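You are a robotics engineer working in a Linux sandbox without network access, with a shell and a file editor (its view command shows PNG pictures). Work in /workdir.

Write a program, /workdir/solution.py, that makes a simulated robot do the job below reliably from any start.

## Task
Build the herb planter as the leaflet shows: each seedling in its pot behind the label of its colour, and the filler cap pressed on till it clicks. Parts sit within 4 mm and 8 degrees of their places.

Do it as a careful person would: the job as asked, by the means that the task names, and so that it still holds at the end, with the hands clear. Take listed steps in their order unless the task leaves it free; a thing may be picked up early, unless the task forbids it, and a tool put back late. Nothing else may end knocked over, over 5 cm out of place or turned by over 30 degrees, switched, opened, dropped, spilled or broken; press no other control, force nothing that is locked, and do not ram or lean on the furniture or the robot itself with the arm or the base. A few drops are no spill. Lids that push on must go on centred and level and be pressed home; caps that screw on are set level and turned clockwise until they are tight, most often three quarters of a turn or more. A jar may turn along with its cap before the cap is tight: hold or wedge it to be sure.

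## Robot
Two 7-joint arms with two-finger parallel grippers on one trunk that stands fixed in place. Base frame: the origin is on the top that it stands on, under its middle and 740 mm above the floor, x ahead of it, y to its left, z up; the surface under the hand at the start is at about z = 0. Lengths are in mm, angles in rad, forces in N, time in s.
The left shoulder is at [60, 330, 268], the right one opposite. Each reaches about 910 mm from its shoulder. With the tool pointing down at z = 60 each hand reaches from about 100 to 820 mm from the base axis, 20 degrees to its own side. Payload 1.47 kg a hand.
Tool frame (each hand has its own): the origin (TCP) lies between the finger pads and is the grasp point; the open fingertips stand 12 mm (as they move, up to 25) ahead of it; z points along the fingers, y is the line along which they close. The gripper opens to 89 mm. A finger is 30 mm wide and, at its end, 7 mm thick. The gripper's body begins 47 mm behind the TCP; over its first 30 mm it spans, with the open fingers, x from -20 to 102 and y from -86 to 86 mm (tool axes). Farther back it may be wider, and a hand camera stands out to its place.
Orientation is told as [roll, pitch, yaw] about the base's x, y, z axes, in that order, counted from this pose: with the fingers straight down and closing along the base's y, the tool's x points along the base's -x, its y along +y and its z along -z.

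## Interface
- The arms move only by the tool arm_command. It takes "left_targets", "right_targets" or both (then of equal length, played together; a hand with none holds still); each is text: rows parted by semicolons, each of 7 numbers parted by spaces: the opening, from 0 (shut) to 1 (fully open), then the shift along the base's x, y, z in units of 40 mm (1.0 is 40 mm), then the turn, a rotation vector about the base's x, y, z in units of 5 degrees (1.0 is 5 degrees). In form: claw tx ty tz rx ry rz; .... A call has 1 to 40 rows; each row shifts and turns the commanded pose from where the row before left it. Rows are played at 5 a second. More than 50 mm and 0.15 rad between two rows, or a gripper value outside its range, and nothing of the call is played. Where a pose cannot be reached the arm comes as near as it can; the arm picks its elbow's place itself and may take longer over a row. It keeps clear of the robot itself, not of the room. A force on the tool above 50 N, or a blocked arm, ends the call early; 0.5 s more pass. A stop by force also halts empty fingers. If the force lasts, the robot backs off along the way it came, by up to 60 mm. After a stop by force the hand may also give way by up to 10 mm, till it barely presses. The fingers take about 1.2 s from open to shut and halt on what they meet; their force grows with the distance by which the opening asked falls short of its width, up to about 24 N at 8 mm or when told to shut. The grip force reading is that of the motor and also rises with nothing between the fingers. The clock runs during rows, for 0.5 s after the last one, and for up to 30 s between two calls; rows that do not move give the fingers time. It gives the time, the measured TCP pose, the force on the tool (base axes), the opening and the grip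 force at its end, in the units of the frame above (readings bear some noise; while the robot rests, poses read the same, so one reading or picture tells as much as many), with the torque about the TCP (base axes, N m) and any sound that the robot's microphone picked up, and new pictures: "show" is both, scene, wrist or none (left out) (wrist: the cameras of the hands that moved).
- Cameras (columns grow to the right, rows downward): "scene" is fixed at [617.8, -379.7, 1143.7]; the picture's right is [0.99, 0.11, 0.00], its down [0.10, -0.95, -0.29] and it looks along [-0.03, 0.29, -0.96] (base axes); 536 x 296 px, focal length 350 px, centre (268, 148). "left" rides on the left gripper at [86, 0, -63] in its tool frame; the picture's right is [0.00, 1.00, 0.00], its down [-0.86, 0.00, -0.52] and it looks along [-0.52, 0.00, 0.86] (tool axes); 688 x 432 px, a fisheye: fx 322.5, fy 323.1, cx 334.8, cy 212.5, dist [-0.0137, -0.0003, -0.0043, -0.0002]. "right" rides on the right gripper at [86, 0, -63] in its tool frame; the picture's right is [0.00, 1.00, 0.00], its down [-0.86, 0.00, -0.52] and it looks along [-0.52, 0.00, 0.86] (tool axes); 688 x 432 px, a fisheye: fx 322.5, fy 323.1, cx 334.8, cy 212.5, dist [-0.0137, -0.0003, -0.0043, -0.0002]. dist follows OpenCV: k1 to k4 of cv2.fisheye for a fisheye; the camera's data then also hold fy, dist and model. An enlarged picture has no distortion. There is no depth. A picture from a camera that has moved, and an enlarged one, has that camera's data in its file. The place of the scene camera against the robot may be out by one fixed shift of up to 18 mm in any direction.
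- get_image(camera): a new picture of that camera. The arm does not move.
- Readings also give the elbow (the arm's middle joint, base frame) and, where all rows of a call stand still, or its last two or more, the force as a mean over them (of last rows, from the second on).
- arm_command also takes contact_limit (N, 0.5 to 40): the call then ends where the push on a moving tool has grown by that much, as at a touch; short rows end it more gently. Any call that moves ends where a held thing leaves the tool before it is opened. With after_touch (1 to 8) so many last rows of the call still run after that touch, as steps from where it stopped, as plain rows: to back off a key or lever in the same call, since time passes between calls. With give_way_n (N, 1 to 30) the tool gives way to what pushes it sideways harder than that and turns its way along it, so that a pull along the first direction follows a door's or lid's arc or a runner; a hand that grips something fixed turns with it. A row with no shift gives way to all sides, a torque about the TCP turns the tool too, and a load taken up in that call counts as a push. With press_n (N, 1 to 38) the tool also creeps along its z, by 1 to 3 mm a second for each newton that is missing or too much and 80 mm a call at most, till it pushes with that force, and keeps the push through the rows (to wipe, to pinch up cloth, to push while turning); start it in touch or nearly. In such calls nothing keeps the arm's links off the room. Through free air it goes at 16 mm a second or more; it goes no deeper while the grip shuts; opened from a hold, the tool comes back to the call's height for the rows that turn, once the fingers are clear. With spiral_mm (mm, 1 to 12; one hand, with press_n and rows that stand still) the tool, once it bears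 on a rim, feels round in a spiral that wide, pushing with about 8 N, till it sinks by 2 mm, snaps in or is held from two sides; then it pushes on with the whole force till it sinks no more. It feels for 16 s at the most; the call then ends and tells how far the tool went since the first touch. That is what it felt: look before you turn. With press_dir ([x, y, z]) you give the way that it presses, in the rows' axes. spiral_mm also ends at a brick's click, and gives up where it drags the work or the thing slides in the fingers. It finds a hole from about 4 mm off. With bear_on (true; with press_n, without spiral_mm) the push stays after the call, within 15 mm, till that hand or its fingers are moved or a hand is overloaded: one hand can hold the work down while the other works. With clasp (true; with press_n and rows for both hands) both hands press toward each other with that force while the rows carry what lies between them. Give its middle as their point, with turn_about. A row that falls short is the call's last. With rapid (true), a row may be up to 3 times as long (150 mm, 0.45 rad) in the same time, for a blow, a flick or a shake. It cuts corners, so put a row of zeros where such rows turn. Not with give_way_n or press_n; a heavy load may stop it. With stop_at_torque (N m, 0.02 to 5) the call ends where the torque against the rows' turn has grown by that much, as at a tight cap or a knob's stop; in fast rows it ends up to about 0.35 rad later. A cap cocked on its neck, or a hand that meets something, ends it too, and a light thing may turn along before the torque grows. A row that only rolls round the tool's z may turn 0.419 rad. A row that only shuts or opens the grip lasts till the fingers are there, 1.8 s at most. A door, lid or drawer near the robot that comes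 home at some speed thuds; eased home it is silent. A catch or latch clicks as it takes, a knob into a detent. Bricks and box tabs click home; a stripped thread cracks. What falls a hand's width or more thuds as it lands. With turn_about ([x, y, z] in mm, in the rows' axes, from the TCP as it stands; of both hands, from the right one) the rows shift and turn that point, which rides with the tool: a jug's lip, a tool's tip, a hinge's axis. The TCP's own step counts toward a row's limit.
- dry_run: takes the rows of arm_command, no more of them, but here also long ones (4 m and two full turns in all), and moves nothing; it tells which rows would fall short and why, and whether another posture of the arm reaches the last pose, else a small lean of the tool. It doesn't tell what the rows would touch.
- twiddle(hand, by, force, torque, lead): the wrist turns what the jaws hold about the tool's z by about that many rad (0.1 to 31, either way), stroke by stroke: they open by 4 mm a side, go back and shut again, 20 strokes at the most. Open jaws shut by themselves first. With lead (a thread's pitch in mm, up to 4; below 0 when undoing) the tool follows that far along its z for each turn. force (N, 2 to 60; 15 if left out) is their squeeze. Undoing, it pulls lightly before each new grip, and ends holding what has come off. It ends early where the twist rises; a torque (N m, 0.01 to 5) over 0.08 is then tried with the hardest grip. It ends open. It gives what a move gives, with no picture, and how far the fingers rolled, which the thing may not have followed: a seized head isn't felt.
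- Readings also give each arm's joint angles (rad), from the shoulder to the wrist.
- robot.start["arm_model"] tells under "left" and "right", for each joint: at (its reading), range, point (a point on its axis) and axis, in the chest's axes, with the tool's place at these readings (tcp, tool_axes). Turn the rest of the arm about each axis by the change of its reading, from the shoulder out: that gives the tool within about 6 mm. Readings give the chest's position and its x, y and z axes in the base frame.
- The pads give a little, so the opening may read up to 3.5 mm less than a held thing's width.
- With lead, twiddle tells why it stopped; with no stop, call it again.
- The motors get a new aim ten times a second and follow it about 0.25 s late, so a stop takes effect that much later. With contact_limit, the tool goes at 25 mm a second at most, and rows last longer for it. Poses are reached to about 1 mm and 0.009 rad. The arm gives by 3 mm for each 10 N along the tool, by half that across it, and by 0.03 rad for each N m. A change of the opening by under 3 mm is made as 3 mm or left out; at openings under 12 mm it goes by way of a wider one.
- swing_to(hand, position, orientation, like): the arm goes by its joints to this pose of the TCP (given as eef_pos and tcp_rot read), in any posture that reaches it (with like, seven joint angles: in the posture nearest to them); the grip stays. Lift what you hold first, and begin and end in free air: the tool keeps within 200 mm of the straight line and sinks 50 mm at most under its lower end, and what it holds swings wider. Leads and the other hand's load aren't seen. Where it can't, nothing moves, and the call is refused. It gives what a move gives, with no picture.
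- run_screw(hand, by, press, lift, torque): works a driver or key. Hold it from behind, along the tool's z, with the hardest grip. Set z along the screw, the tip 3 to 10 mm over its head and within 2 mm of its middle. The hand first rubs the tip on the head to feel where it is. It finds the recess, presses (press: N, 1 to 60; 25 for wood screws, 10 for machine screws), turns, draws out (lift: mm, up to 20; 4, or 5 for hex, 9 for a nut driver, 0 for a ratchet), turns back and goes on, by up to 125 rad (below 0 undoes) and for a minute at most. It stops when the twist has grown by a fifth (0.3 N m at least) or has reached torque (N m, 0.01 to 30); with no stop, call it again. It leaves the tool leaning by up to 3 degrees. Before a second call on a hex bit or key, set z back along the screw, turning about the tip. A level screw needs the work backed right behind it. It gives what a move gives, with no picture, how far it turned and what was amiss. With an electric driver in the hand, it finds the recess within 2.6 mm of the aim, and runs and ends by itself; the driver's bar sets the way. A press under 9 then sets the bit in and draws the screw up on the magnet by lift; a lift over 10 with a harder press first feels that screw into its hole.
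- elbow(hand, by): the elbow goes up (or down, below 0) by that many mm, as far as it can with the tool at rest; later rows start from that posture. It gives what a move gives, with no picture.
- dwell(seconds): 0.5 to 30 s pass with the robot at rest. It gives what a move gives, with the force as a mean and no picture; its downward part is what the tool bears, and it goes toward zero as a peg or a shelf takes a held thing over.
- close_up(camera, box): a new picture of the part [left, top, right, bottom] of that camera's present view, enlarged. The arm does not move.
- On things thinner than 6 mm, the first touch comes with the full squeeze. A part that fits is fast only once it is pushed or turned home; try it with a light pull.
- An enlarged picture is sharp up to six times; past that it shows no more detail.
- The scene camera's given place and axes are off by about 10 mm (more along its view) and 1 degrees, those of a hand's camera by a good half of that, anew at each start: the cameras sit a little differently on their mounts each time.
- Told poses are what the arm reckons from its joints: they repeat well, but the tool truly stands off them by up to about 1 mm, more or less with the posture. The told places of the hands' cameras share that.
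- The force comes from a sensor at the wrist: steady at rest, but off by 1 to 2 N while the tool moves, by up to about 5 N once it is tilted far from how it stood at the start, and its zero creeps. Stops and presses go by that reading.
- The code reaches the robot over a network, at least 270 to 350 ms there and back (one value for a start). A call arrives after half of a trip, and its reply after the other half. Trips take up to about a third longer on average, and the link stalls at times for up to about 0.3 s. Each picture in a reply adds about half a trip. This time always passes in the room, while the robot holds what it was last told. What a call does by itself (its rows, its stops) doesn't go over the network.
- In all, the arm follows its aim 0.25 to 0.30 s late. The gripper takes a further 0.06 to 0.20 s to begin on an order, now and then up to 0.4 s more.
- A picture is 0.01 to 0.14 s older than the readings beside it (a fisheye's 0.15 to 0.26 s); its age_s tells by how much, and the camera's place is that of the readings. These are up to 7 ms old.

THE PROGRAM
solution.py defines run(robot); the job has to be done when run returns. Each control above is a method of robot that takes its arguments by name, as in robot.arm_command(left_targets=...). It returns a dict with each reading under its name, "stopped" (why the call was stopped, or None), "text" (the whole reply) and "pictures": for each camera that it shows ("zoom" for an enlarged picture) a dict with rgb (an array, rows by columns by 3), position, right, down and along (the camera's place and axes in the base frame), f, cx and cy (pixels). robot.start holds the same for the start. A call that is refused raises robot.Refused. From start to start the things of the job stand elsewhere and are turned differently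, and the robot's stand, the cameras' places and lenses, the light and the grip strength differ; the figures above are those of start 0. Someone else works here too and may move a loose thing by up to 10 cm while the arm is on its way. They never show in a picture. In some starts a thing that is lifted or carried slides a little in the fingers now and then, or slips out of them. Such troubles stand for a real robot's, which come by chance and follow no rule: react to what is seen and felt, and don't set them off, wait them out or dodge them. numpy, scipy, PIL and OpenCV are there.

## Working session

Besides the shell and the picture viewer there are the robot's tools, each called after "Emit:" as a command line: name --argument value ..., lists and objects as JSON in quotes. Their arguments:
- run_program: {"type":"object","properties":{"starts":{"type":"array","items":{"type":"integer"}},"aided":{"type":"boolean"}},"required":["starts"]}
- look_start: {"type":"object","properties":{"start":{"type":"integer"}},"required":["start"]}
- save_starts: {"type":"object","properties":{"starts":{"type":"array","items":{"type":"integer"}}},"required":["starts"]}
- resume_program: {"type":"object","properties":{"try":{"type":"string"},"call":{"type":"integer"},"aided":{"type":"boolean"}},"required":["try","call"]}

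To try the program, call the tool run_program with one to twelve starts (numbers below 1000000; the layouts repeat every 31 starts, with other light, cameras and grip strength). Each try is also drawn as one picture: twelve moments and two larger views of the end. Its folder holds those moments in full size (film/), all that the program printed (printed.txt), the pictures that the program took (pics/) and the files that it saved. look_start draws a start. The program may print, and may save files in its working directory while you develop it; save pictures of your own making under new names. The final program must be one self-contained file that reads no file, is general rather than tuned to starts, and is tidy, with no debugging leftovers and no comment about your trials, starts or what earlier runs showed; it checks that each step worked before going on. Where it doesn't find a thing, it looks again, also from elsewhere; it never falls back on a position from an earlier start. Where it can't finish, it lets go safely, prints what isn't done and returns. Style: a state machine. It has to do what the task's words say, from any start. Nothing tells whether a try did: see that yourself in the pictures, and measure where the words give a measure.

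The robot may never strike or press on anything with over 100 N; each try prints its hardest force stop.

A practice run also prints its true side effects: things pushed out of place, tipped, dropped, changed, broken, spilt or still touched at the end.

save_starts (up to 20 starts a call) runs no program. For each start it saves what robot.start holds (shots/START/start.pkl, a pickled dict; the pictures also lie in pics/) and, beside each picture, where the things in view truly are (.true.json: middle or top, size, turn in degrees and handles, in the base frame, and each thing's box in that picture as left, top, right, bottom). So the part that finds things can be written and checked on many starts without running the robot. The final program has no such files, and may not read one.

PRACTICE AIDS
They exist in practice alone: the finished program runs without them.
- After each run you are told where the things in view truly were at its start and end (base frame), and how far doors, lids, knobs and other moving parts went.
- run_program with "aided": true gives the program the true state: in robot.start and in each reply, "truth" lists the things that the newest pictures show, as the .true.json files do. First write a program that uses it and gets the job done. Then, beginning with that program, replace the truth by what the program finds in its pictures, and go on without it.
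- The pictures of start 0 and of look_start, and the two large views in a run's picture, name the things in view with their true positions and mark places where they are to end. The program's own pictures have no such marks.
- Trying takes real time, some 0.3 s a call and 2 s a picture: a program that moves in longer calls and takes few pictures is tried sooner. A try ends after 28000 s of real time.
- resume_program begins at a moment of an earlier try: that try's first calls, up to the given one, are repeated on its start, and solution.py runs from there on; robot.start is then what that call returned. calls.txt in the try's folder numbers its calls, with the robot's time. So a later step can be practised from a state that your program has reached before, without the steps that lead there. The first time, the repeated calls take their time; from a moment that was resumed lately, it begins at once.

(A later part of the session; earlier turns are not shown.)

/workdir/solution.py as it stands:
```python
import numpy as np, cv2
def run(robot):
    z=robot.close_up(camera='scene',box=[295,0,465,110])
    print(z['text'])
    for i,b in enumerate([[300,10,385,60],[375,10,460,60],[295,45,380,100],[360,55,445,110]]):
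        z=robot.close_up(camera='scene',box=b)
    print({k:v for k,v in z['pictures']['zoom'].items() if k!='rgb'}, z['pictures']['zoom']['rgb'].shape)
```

Emit:
run_program --starts '[0]' --aided true

```text
start 0: the program ran to its end; ended at 3 s after 5 calls; force stops 0; side effects: none; picture: runs/003_start0/film.png
truly, at the start (base frame, mm): glazed trough middle [418.0, -192.0, 33.0], turned 99.0 degrees; planter deck middle [430.0, 41.0, 32.0], turned 0.0 degrees; clay herb pot middle [225.0, 71.0, 30.0], turned 0.0 degrees; sweet basil seedling middle [620.0, -24.0, 44.0], turned 0.0 degrees; sweet basil label middle [692.0, -119.0, 31.0], turned 0.0 degrees; herb cloche middle [148.0, 98.0, 50.0], turned 40.0 degrees; clay herb pot middle [225.0, -24.0, 30.0], turned 0.0 degrees; red perilla seedling middle [620.0, -119.0, 44.0], turned 0.0 degrees; red perilla label middle [692.0, 71.0, 31.0], turned 0.0 degrees; herb cloche middle [115.0, -24.0, 50.0], turned 0.0 degrees; clay herb pot middle [225.0, -119.0, 30.0], turned 0.0 degrees; golden marjoram seedling middle [620.0, 71.0, 44.0], turned 0.0 degrees; golden marjoram label middle [692.0, -24.0, 31.0], turned 0.0 degrees; herb cloche middle [115.0, -119.0, 50.0], turned 0.0 degrees; water gauge middle [765.0, 26.0, 48.0], turned 0.0 degrees; filler cap middle [765.0, -74.0, 20.0], turned 0.0 degrees
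truly, at the end (base frame, mm): glazed trough middle [418.0, -192.0, 33.0], turned 99.0 degrees; planter deck middle [430.0, 41.0, 32.0], turned 0.0 degrees; clay herb pot middle [225.0, 71.0, 30.0], turned 0.0 degrees; sweet basil seedling middle [620.0, -24.0, 44.0], turned 0.0 degrees; sweet basil label middle [692.0, -119.0, 31.0], turned 0.0 degrees; herb cloche middle [148.0, 98.0, 50.0], turned 40.0 degrees; clay herb pot middle [225.0, -24.0, 30.0], turned 0.0 degrees; red perilla seedling middle [620.0, -119.0, 44.0], turned 0.0 degrees; red perilla label middle [692.0, 71.0, 31.0], turned 0.0 degrees; herb cloche middle [115.0, -24.0, 50.0], turned 0.0 degrees; clay herb pot middle [225.0, -119.0, 30.0], turned 0.0 degrees; golden marjoram seedling middle [620.0, 71.0, 44.0], turned 0.0 degrees; golden marjoram label middle [692.0, -24.0, 31.0], turned 0.0 degrees; herb cloche middle [115.0, -119.0, 50.0], turned 0.0 degrees; water gauge middle [765.0, 26.0, 48.0], turned 0.0 degrees; filler cap middle [765.0, -74.0, 20.0], turned 0.0 degrees
2.69 times; it has an f, cx and cy of its own
{'position': array([ 617.8, -379.7, 1143.7]), 'right': array([0.994 , 0.1095, 0.    ]), 'down': array([ 0.1048, -0.9519, -0.2879]), 'along': array([-0.0315,  0.2861, -0.9577]), 'f': 1881.6, 'cx': -455.9, 'cy': 500.5, 'age_s': 0.025} (296, 536, 3)
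```

```bash
cd /workdir; ls -R runs/003_start0; cat runs/003_start0/calls.txt; python3 -c "
import cv2,numpy as np,glob
fs=sorted(glob.glob('runs/003_start0/pics/*zoom*.png'))
print(fs)
ims=[cv2.imread(f) for f in fs]
cv2.imwrite('pics/leaf.png',cv2.resize(np.vstack([np.hstack(ims[1:3]),np.hstack(ims[3:5])]),None,fx=1.5,fy=1.5,interpolation=cv2.INTER_CUBIC))
"
```

```text
runs/003_start0:
calls.txt
film
film.png
pics
printed.txt
solution.py

runs/003_start0/film:
00_0s.png
01_0s.png
02_0s.png
03_0s.png
04_0s.png
05_0s.png
06_3s.png
07_3s.png
08_3s.png
09_3s.png
10_3s.png
11_3s.png

runs/003_start0/pics:
000_left.json
000_left.png
000_right.json
000_right.png
000_scene.json
000_scene.png
001_zoom.json
001_zoom.png
002_zoom.json
002_zoom.png
003_zoom.json
003_zoom.png
004_zoom.json
004_zoom.png
005_zoom.json
005_zoom.png
1 0.3 s close_up
2 0.8 s close_up
3 1.4 s close_up
4 1.9 s close_up
5 2.4 s close_up
['runs/003_start0/pics/001_zoom.png', 'runs/003_start0/pics/002_zoom.png', 'runs/003_start0/pics/003_zoom.png', 'runs/003_start0/pics/004_zoom.png', 'runs/003_start0/pics/005_zoom.png']
```

View /workdir/pics/leaf.png

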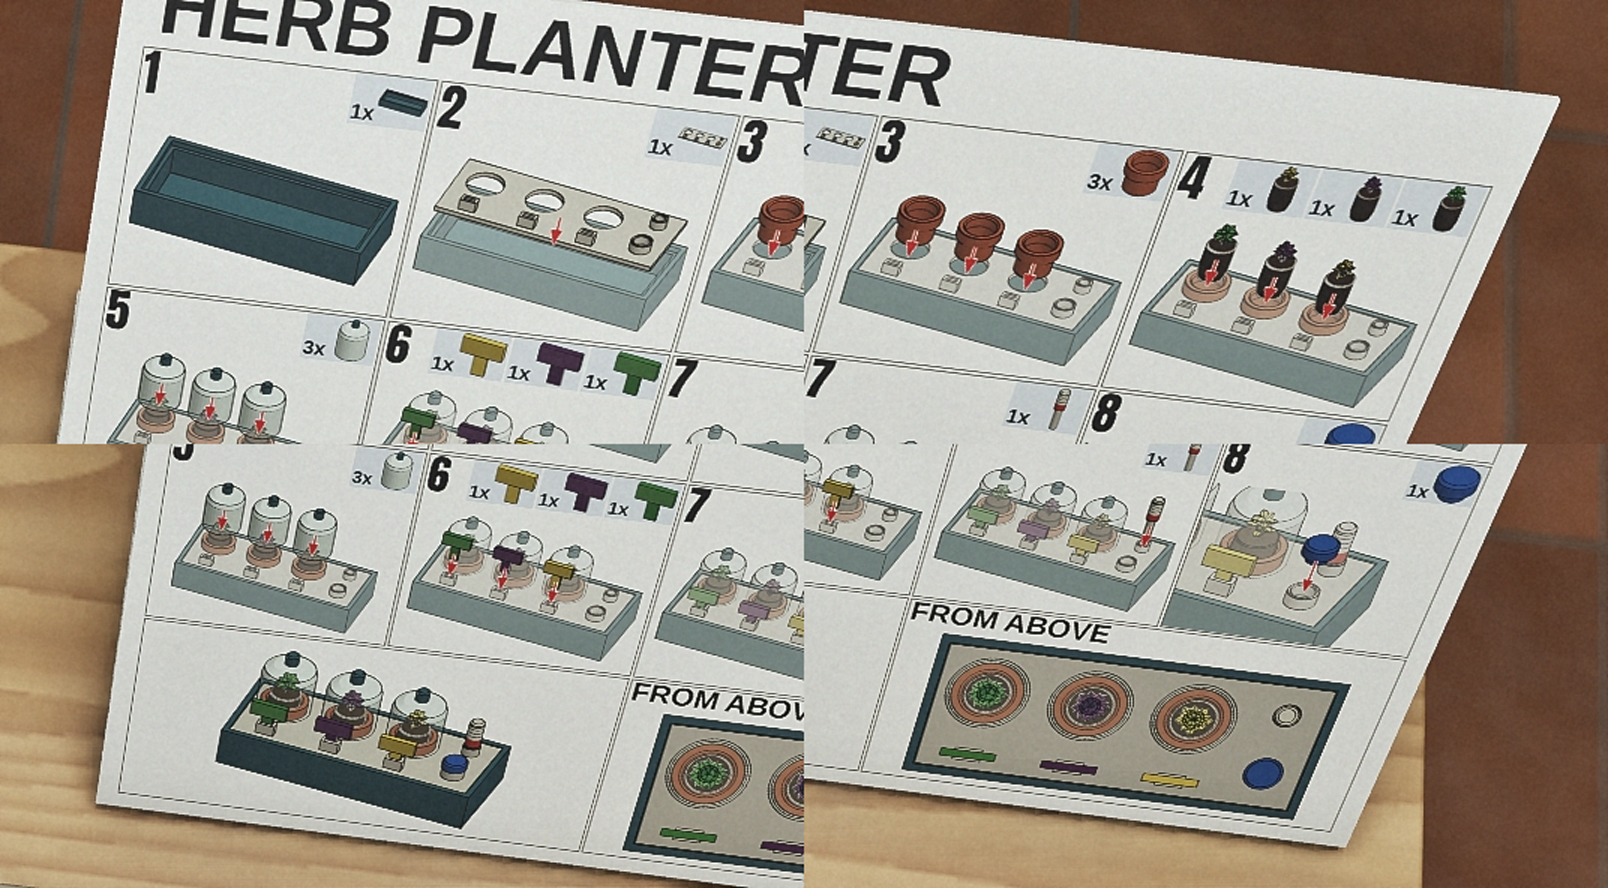

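View /workdir/runs/003_start0/film.png

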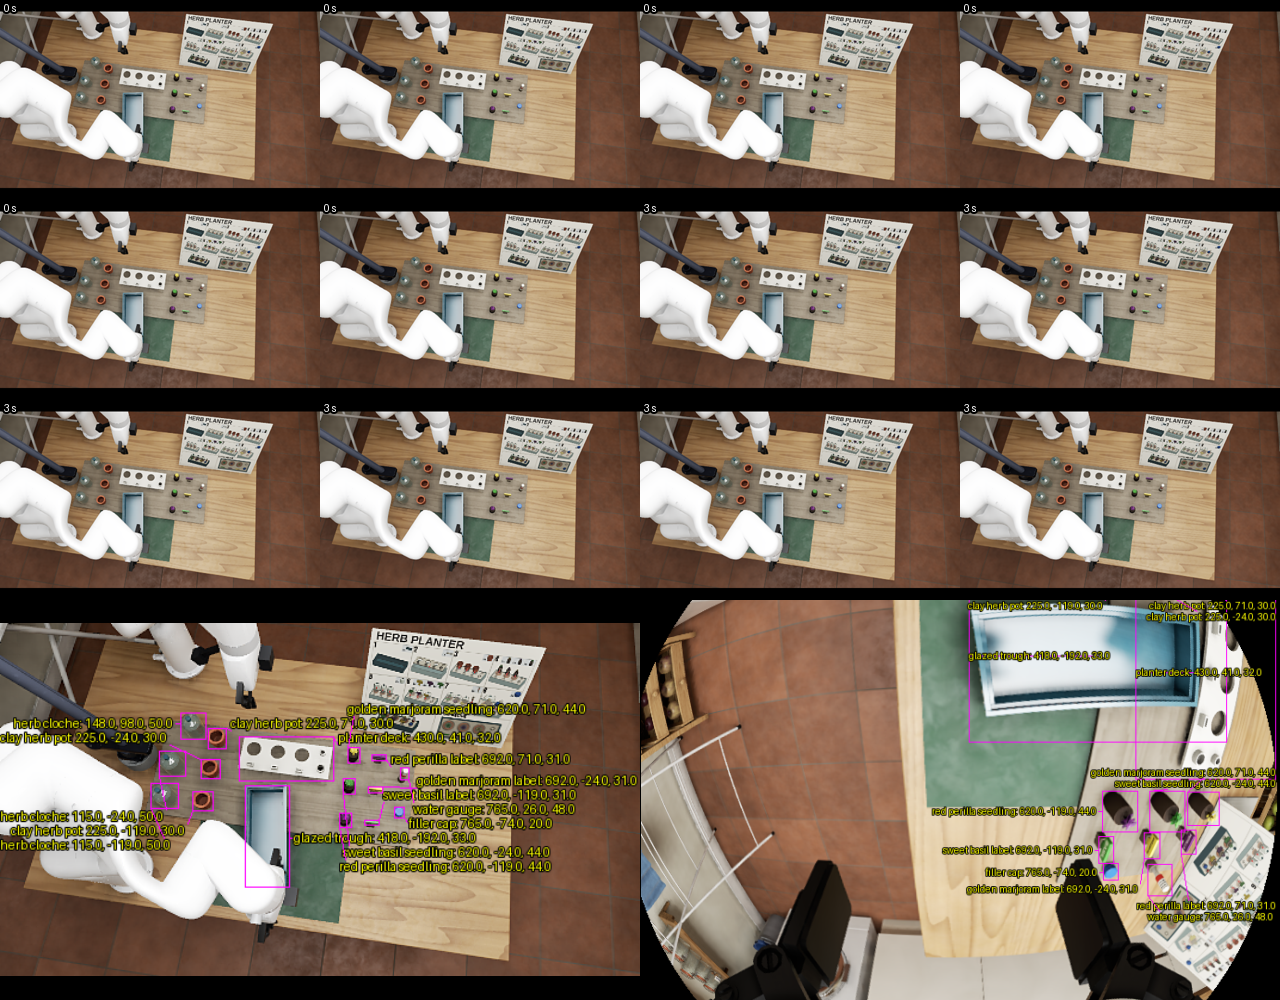

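```bash
mkdir -p /workdir/dev; cd /workdir; cat > dev/lib0.py <<'E'
import numpy as np, cv2, pickle, time
from scipy.spatial.transform import Rotation as Rot
R0=np.diag([-1.,1.,-1.])
def rpy2R(r): return Rot.from_euler('xyz',r).as_matrix()@R0
def tool(yaw=0,lean=0,roll=0):
    "degrees; lean>0 points the fingers away from the camera side"
    return Rot.from_euler('xyz',[roll,-lean,yaw],degrees=True).as_matrix()@R0
class Bot:
    def __init__(s,robot):
        s.r=robot; s.last=robot.start; s.claw={h:robot.start[h+'_gripper_width']/89 for h in('left','right')}; s.log=[]
        s.claw={h:min(1,v) for h,v in s.claw.items()}
    def pose(s,h): return np.array(s.last[h+'_eef_pos']),rpy2R(s.last[h+'_tcp_rot'])
    def rows(s,h,way,step=40,astep=.13):
        p,R=s.pose(h); out=[]
        for q,Q in way:
            q=p if q is None else np.array(q,float); Q=R if Q is None else Q
            d=q-p; w=Rot.from_matrix(Q@R.T).as_rotvec()
            n=int(max(1,np.ceil(np.linalg.norm(d)/step),np.ceil(np.linalg.norm(w)/astep)))
            out+=[np.r_[s.claw[h],d/n/40,np.degrees(w)/n/5]]*n; p,R=q,Q
        return out
    def send(s,h,rows,**k):
        for i in range(0,len(rows),40):
            t='; '.join(' '.join('%.5f'%v for v in r) for r in rows[i:i+40])
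            s.last=s.r.arm_command(**{h+'_targets':t},**k)
            if s.last['stopped']: print('STOP',s.last['stopped']); break
        return s.last
    def go(s,h,p=None,R=None,still=1,step=40,**k):
        return s.send(h,s.rows(h,[(p,R)],step)+[np.r_[s.claw[h],np.zeros(6)]]*still,**k)
    def grip(s,h,w,n=1):
        s.claw[h]=w/89; return s.send(h,[np.r_[s.claw[h],np.zeros(6)]]*n)
    def snap(s,h,tag=''):
        r=s.r.get_image(camera=h); p=r['pictures'][h]
        s.log.append(dict(tag=tag,cam=h,pic=p,rd={k:v for k,v in s.last.items() if k not in('pictures','text','arm_model')},truth=r.get('truth'))); return p
    def zoom(s,h,box,tag=''):
        r=s.r.close_up(camera=h,box=[int(b) for b in box]); p=r['pictures']['zoom']
        s.log.append(dict(tag=tag,cam=h+'z',pic=p,rd={k:v for k,v in s.last.items() if k not in('pictures','text','arm_model')},truth=r.get('truth'))); return p
    def aim(s,h,target,dist,yaw=0,lean=0):
        R=tool(yaw,lean); cam=np.array(target)-dist*(R@np.array([-.517,0,.856]))
        return s.go(h,cam-R@np.array([86,0,-63.]),R,still=2)
    def say(s,h,tag=''):
        l=s.last; print(tag,l['clock'],l[h+'_eef_pos'],l[h+'_tcp_rot'],'F',l[h+'_contact_force'],'M',l[h+'_moment'],'w',l[h+'_gripper_width'],'g',l[h+'_grip_force'],'q',l[h+'_joint angles'],l['stopped'])
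    def save(s): pickle.dump(s.log,open('log.pkl','wb'))
E
cat > dev/e1.py <<'E'
def run(robot):
    b=Bot(robot); h='right'
    print(robot.start.keys())
    b.go('left',[300,380,350],tool(0)); print(b.last['text']); print(b.last.keys())
    views=[('deck',[430,41,30],260,0,-30),('deckA',[500,41,30],170,90,-10),('deckB',[500,41,30],170,0,0),('trough',[430,-96,40],280,0,-30),('troughA',[530,-96,50],170,0,0),
      ('pot',[225,-119,30],200,180-20,0),('cloche',[115,-24,50],220,160,10),('seed',[620,-119,40],190,0,20),('label',[692,-119,30],190,45,20),('cap',[765,-74,20],200,20,25),('gauge',[765,26,45],220,25,28)]
    for tag,t,d,yaw,lean in views:
        p,R=b.pose(h); b.go(h,[p[0],p[1],230],still=0)
        Rn=tool(yaw,lean); cam=np.array(t)-d*(Rn@np.array([-.517,0,.856])); q=cam-Rn@np.array([86,0,-63.])
        b.go(h,[q[0],q[1],230],Rn,still=0)
        q[2]=max(q[2],125); b.go(h,q,Rn,still=2); b.say(h,tag); print('   wanted',q.round(1))
        b.snap(h,tag); b.zoom(h,[335-115,212-72,335+115,212+72],tag)
    print(b.r.get_image(camera='scene').keys())
    b.save()
E
cat dev/lib0.py dev/e1.py > solution.py
```

```text
(no output)
```

Emit:
run_program --starts '[11]' --aided true

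```text
start 11: the program ran to its end; ended at 77 s after 57 calls; force stops 0; side effects: none; picture: runs/004_start11/film.png
truly, at the start (base frame, mm): glazed trough middle [430.0, -96.0, 35.0], turned 0.0 degrees; planter deck middle [430.0, 41.0, 32.0], turned 0.0 degrees; clay herb pot middle [225.0, 71.0, 30.0], turned 0.0 degrees; sweet basil seedling middle [620.0, -24.0, 44.0], turned 0.0 degrees; sweet basil label middle [692.0, -119.0, 31.0], turned 0.0 degrees; herb cloche middle [147.0, 118.0, 50.0], turned -30.0 degrees; clay herb pot middle [225.0, -24.0, 30.0], turned 0.0 degrees; red perilla seedling middle [620.0, -119.0, 44.0], turned 0.0 degrees; red perilla label middle [692.0, 71.0, 31.0], turned 0.0 degrees; herb cloche middle [115.0, -24.0, 50.0], turned 0.0 degrees; clay herb pot middle [225.0, -119.0, 30.0], turned 0.0 degrees; golden marjoram seedling middle [620.0, 71.0, 44.0], turned 0.0 degrees; golden marjoram label middle [692.0, -24.0, 31.0], turned 0.0 degrees; herb cloche middle [118.0, -216.0, 40.0], turned -52.0 degrees; water gauge middle [765.0, 26.0, 48.0], turned 0.0 degrees; filler cap middle [765.0, -74.0, 20.0], turned 0.0 degrees
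truly, at the end (base frame, mm): glazed trough middle [430.0, -96.0, 35.0], turned 0.0 degrees; planter deck middle [430.0, 41.0, 32.0], turned 0.0 degrees; clay herb pot middle [225.0, 71.0, 30.0], turned 0.0 degrees; sweet basil seedling middle [620.0, -24.0, 44.0], turned 0.0 degrees; sweet basil label middle [692.0, -119.0, 31.0], turned 0.0 degrees; herb cloche middle [147.0, 118.0, 50.0], turned -30.0 degrees; clay herb pot middle [225.0, -24.0, 30.0], turned 0.0 degrees; red perilla seedling middle [620.0, -119.0, 44.0], turned 0.0 degrees; red perilla label middle [692.0, 71.0, 31.0], turned 0.0 degrees; herb cloche middle [115.0, -24.0, 50.0], turned 0.0 degrees; clay herb pot middle [225.0, -119.0, 30.0], turned 0.0 degrees; golden marjoram seedling middle [620.0, 71.0, 44.0], turned 0.0 degrees; golden marjoram label middle [692.0, -24.0, 31.0], turned 0.0 degrees; herb cloche middle [118.0, -216.0, 40.0], turned -52.0 degrees; water gauge middle [765.0, 26.0, 48.0], turned 0.0 degrees; filler cap middle [765.0, -74.0, 20.0], turned 0.0 degrees
', 'right_eef_pos', 'right_tcp_rot', 'right_contact_force', 'right_moment', 'right_gripper_width', 'right_grip_force', 'right_joint angles', 'right_elbow', "left joints allow a turn about the tool's z of", 'chest position', 'chest axes', 'truth', 'pictures'])
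deck 8.4 [467.6, 41.3, 191.7] [0.0, 0.525, 0.0] F [-0.1, 0.0, -0.1] M [-0.01, -0.01, -0.01] w 88.8 g 0.0 q [0.908, 0.757, -0.515, 1.134, 0.574, 1.813, -2.709] None
   wanted [467.8  41.  192.4]
deckA 15.7 [491.5, 50.9, 228.6] [0.052, 0.248, 1.214] F [0.1, 0.0, -0.2] M [0.0, 0.01, -0.02] w 88.8 g 0.1 q [0.169, 1.419, 2.032, 1.066, -1.581, 2.29, -3.056] None
   wanted [500.   53.5 125. ]
deckB 23.7 [498.7, 41.7, 125.2] [0.003, 0.005, -0.002] F [0.0, 0.1, 0.0] M [-0.01, 0.0, 0.0] w 88.8 g 0.1 q [-0.175, 1.728, 1.983, 1.637, -1.709, 1.986, -1.738] None
   wanted [498.1  41.  125. ]
trough 29.4 [467.6, -95.9, 221.6] [-0.014, 0.529, -0.007] F [0.1, 0.1, 0.0] M [-0.02, 0.0, -0.02] w 88.8 g 0.0 q [-0.278, 1.688, 2.22, 1.381, -1.206, 2.388, -1.731] None
   wanted [467.5 -96.  222.4]
troughA 35.4 [528.1, -95.7, 132.5] [0.002, -0.005, -0.002] F [0.0, 0.0, 0.1] M [0.0, 0.0, 0.0] w 88.8 g 0.0 q [-0.553, 1.738, 1.976, 1.859, -1.63, 2.0, -1.881] None
   wanted [528.1 -96.  132.5]
pot 42.9 [340.4, -114.0, 230.7] [0.0, 0.005, 1.811] F [0.1, 0.0, -0.3] M [0.0, 0.02, 0.0] w 88.8 g 0.0 q [-0.188, 2.053, 2.573, 2.234, -1.375, 2.637, -3.061] None
   wanted [ 241.4 -125.   138.2]
cloche 47.2 [328.6, -110.0, 230.3] [0.01, -0.002, 1.855] F [0.0, -0.1, -0.1] M [0.01, 0.01, 0.0] w 88.8 g 0.1 q [-0.178, 2.054, 2.567, 2.244, -1.342, 2.625, -3.058] None
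   wanted [161.1 -40.8 168.6]
seed 55.3 [573.2, -118.7, 129.6] [0.0, -0.349, -0.002] F [0.0, 0.2, -0.2] M [-0.03, 0.0, 0.0] w 88.8 g 0.1 q [-0.719, 1.731, 1.876, 2.073, -1.916, 1.813, -1.913] None
   wanted [ 574.4 -119.   129.4]
label 62.7 [659.5, -151.5, 124.4] [-0.003, -0.349, 0.785] F [-0.3, 0.0, 0.0] M [-0.01, -0.03, -0.01] w 88.8 g 0.2 q [-0.77, 1.7, 1.829, 1.758, -1.717, 1.503, -2.972] None
   wanted [ 659.8 -151.2  125. ]
cap 68.8 [706.3, -94.0, 124.9] [-0.003, -0.442, 0.354] F [-0.1, 0.0, -0.2] M [-0.01, -0.01, 0.0] w 88.8 g 0.0 q [-0.565, 1.621, 1.754, 1.611, -1.894, 1.414, -2.463] None
   wanted [707.2 -95.  125. ]
gauge 74.7 [688.8, -8.1, 142.6] [-0.005, -0.491, 0.443] F [-0.2, 0.0, -0.2] M [0.01, -0.02, 0.0] w 88.8 g 0.1 q [-0.408, 1.59, 1.756, 1.559, -1.911, 1.382, -2.435] None
   wanted [689.5  -9.2 142.6]
dict_keys(['stopped', 'text', 'taken', 'truth', 'pictures'])
```

```bash
ls /workdir/runs/*/ /workdir
```

```text
/workdir:
dev
pics
runs
shots
solution.py
start0
tools_truth.py

/workdir/runs/002_start1/:
pics

/workdir/runs/003_start0/:
calls.txt
film
film.png
pics
printed.txt
solution.py

/workdir/runs/004_start11/:
calls.txt
film
film.png
log.pkl
pics
printed.txt
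solution.py
```

```bash
cd /workdir; head -c 3000 runs/004_start11/printed.txt; cat > dev/mont.py <<'E'
import sys,pickle,cv2,numpy as np
def montage(ims,cols,out,labels=None,scale=1):
    h=max(i.shape[0] for i in ims); w=max(i.shape[1] for i in ims)
    rows=(len(ims)+cols-1)//cols; M=np.zeros((rows*h,cols*w,3),np.uint8)
    for k,i in enumerate(ims):
        r,c=divmod(k,cols); i=np.ascontiguousarray(i).copy()
        if i.ndim==2: i=np.dstack([i]*3)
        if labels: cv2.putText(i,str(labels[k]),(4,16),0,.55,(0,0,0),3); cv2.putText(i,str(labels[k]),(4,16),0,.55,(255,255,0),1)
        M[r*h:r*h+i.shape[0],c*w:c*w+i.shape[1]]=i
    if scale!=1: M=cv2.resize(M,None,fx=scale,fy=scale,interpolation=cv2.INTER_AREA if scale<1 else cv2.INTER_CUBIC)
    cv2.imwrite(out,M[...,::-1])
if __name__=='__main__':
    L=pickle.load(open(sys.argv[1]+'/log.pkl','rb')); idx=eval(sys.argv[2]); 
    montage([L[i]['pic']['rgb'] for i in idx],int(sys.argv[3]),sys.argv[4],[f"{i} {L[i]['tag']}" for i in idx],float(sys.argv[5]) if len(sys.argv)>5 else 1)
E
python3 dev/mont.py runs/004_start11 'range(0,6)' 2 pics/m1.png;python3 dev/mont.py runs/004_start11 '[6,7,8,9,14,15]' 2 pics/m2.png;python3 dev/mont.py runs/004_start11 'range(16,22)' 2 pics/m3.png
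```

```text
dict_keys(['stopped', 'text', 'clock', 'left_eef_pos', 'left_tcp_rot', 'left_contact_force', 'left_moment', 'left_gripper_width', 'left_grip_force', 'left_joint angles', 'left_elbow', 'right_eef_pos', 'right_tcp_rot', 'right_contact_force', 'right_moment', 'right_gripper_width', 'right_grip_force', 'right_joint angles', 'right_elbow', 'chest position', 'chest axes', 'truth', 'pictures', 'arm_model'])
clock: 2.6
left_eef_pos: [300.0, 380.2, 349.7]
left_tcp_rot: [0.0, 0.0, 0.0]
left_contact_force: [0.0, -0.1, 0.2]
left_moment: [0.0, 0.01, 0.0]
left_gripper_width: 88.8
left_grip_force: 0.0
left_joint angles: [0.773, -1.004, -0.511, 2.306, -0.433, 1.758, -2.749]
left_elbow: [-81.0, 503.9, 463.9]
right_eef_pos: [355.4, -165.1, 336.0]
right_tcp_rot: [0.0, 0.0, 0.0]
right_contact_force: [-0.1, 0.0, 0.0]
right_moment: [0.0, -0.01, 0.0]
right_gripper_width: 88.8
right_grip_force: 0.1
right_joint angles: [1.094, -0.539, -0.436, 2.176, -0.222, 1.464, -2.405]
right_elbow: [28.9, -438.0, 544.0]
left joints allow a turn about the tool's z of: [1.571, -6.283]
chest position: [0.1, -0.1, 268.2]
chest axes: [[1.0, 0.0001, 0.0], [-0.0001, 1.0, 0.0], [0.0, 0.0, 1.0]]
dict_keys(['stopped', 'text', 'clock', 'left_eef_pos', 'left_tcp_rot', 'left_contact_force', 'left_moment', 'left_gripper_width', 'left_grip_force', 'left_joint angles', 'left_elbow', 'right_eef_pos', 'right_tcp_rot', 'right_contact_force', 'right_moment', 'right_gripper_width', 'right_grip_force', 'right_joint angles', 'right_elbow', "left joints allow a turn about the tool's z of", 'chest position', 'chest axes', 'truth', 'pictures'])
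deck 8.4 [467.6, 41.3, 191.7] [0.0, 0.525, 0.0] F [-0.1, 0.0, -0.1] M [-0.01, -0.01, -0.01] w 88.8 g 0.0 q [0.908, 0.757, -0.515, 1.134, 0.574, 1.813, -2.709] None
   wanted [467.8  41.  192.4]
deckA 15.7 [491.5, 50.9, 228.6] [0.052, 0.248, 1.214] F [0.1, 0.0, -0.2] M [0.0, 0.01, -0.02] w 88.8 g 0.1 q [0.169, 1.419, 2.032, 1.066, -1.581, 2.29, -3.056] None
   wanted [500.   53.5 125. ]
deckB 23.7 [498.7, 41.7, 125.2] [0.003, 0.005, -0.002] F [0.0, 0.1, 0.0] M [-0.01, 0.0, 0.0] w 88.8 g 0.1 q [-0.175, 1.728, 1.983, 1.637, -1.709, 1.986, -1.738] None
   wanted [498.1  41.  125. ]
trough 29.4 [467.6, -95.9, 221.6] [-0.014, 0.529, -0.007] F [0.1, 0.1, 0.0] M [-0.02, 0.0, -0.02] w 88.8 g 0.0 q [-0.278, 1.688, 2.22, 1.381, -1.206, 2.388, -1.731] None
   wanted [467.5 -96.  222.4]
troughA 35.4 [528.1, -95.7, 132.5] [0.002, -0.005, -0.002] F [0.0, 0.0, 0.1] M [0.0, 0.0, 0.0] w 88.8 g 0.0 q [-0.553, 1.738, 1.976, 1.859, -1.63, 2.0, -1.881] None
   wanted [528.1 -96.  132.5]
pot 42.9 [340.4, -114.0, 230.7] [0.0, 0.005, 1.811] F [0.1, 0.0, -0.3] M [0.0, 0.02, 0.0] w 88.8 g 0.0 q [-0.188, 2.053, 2.573, 2.234, -1.375, 2.637, -3.061] None
   wanted [ 241.4 -125.   138.2]
cloche 47.2 [328.6, -110.0, 230.3] [0.01, -0.002, 1.855] F [0.0, -0.1, -0.1] M [0.01, 0.01, 0.0] w 88.8 g 0.1 q [-0.178, 2.054, 2.567, 2.244, -1.342, 2.625, -3.058] None
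   wanted [161.1 -40.8 168.6]
seed 55.3 [573.2
```

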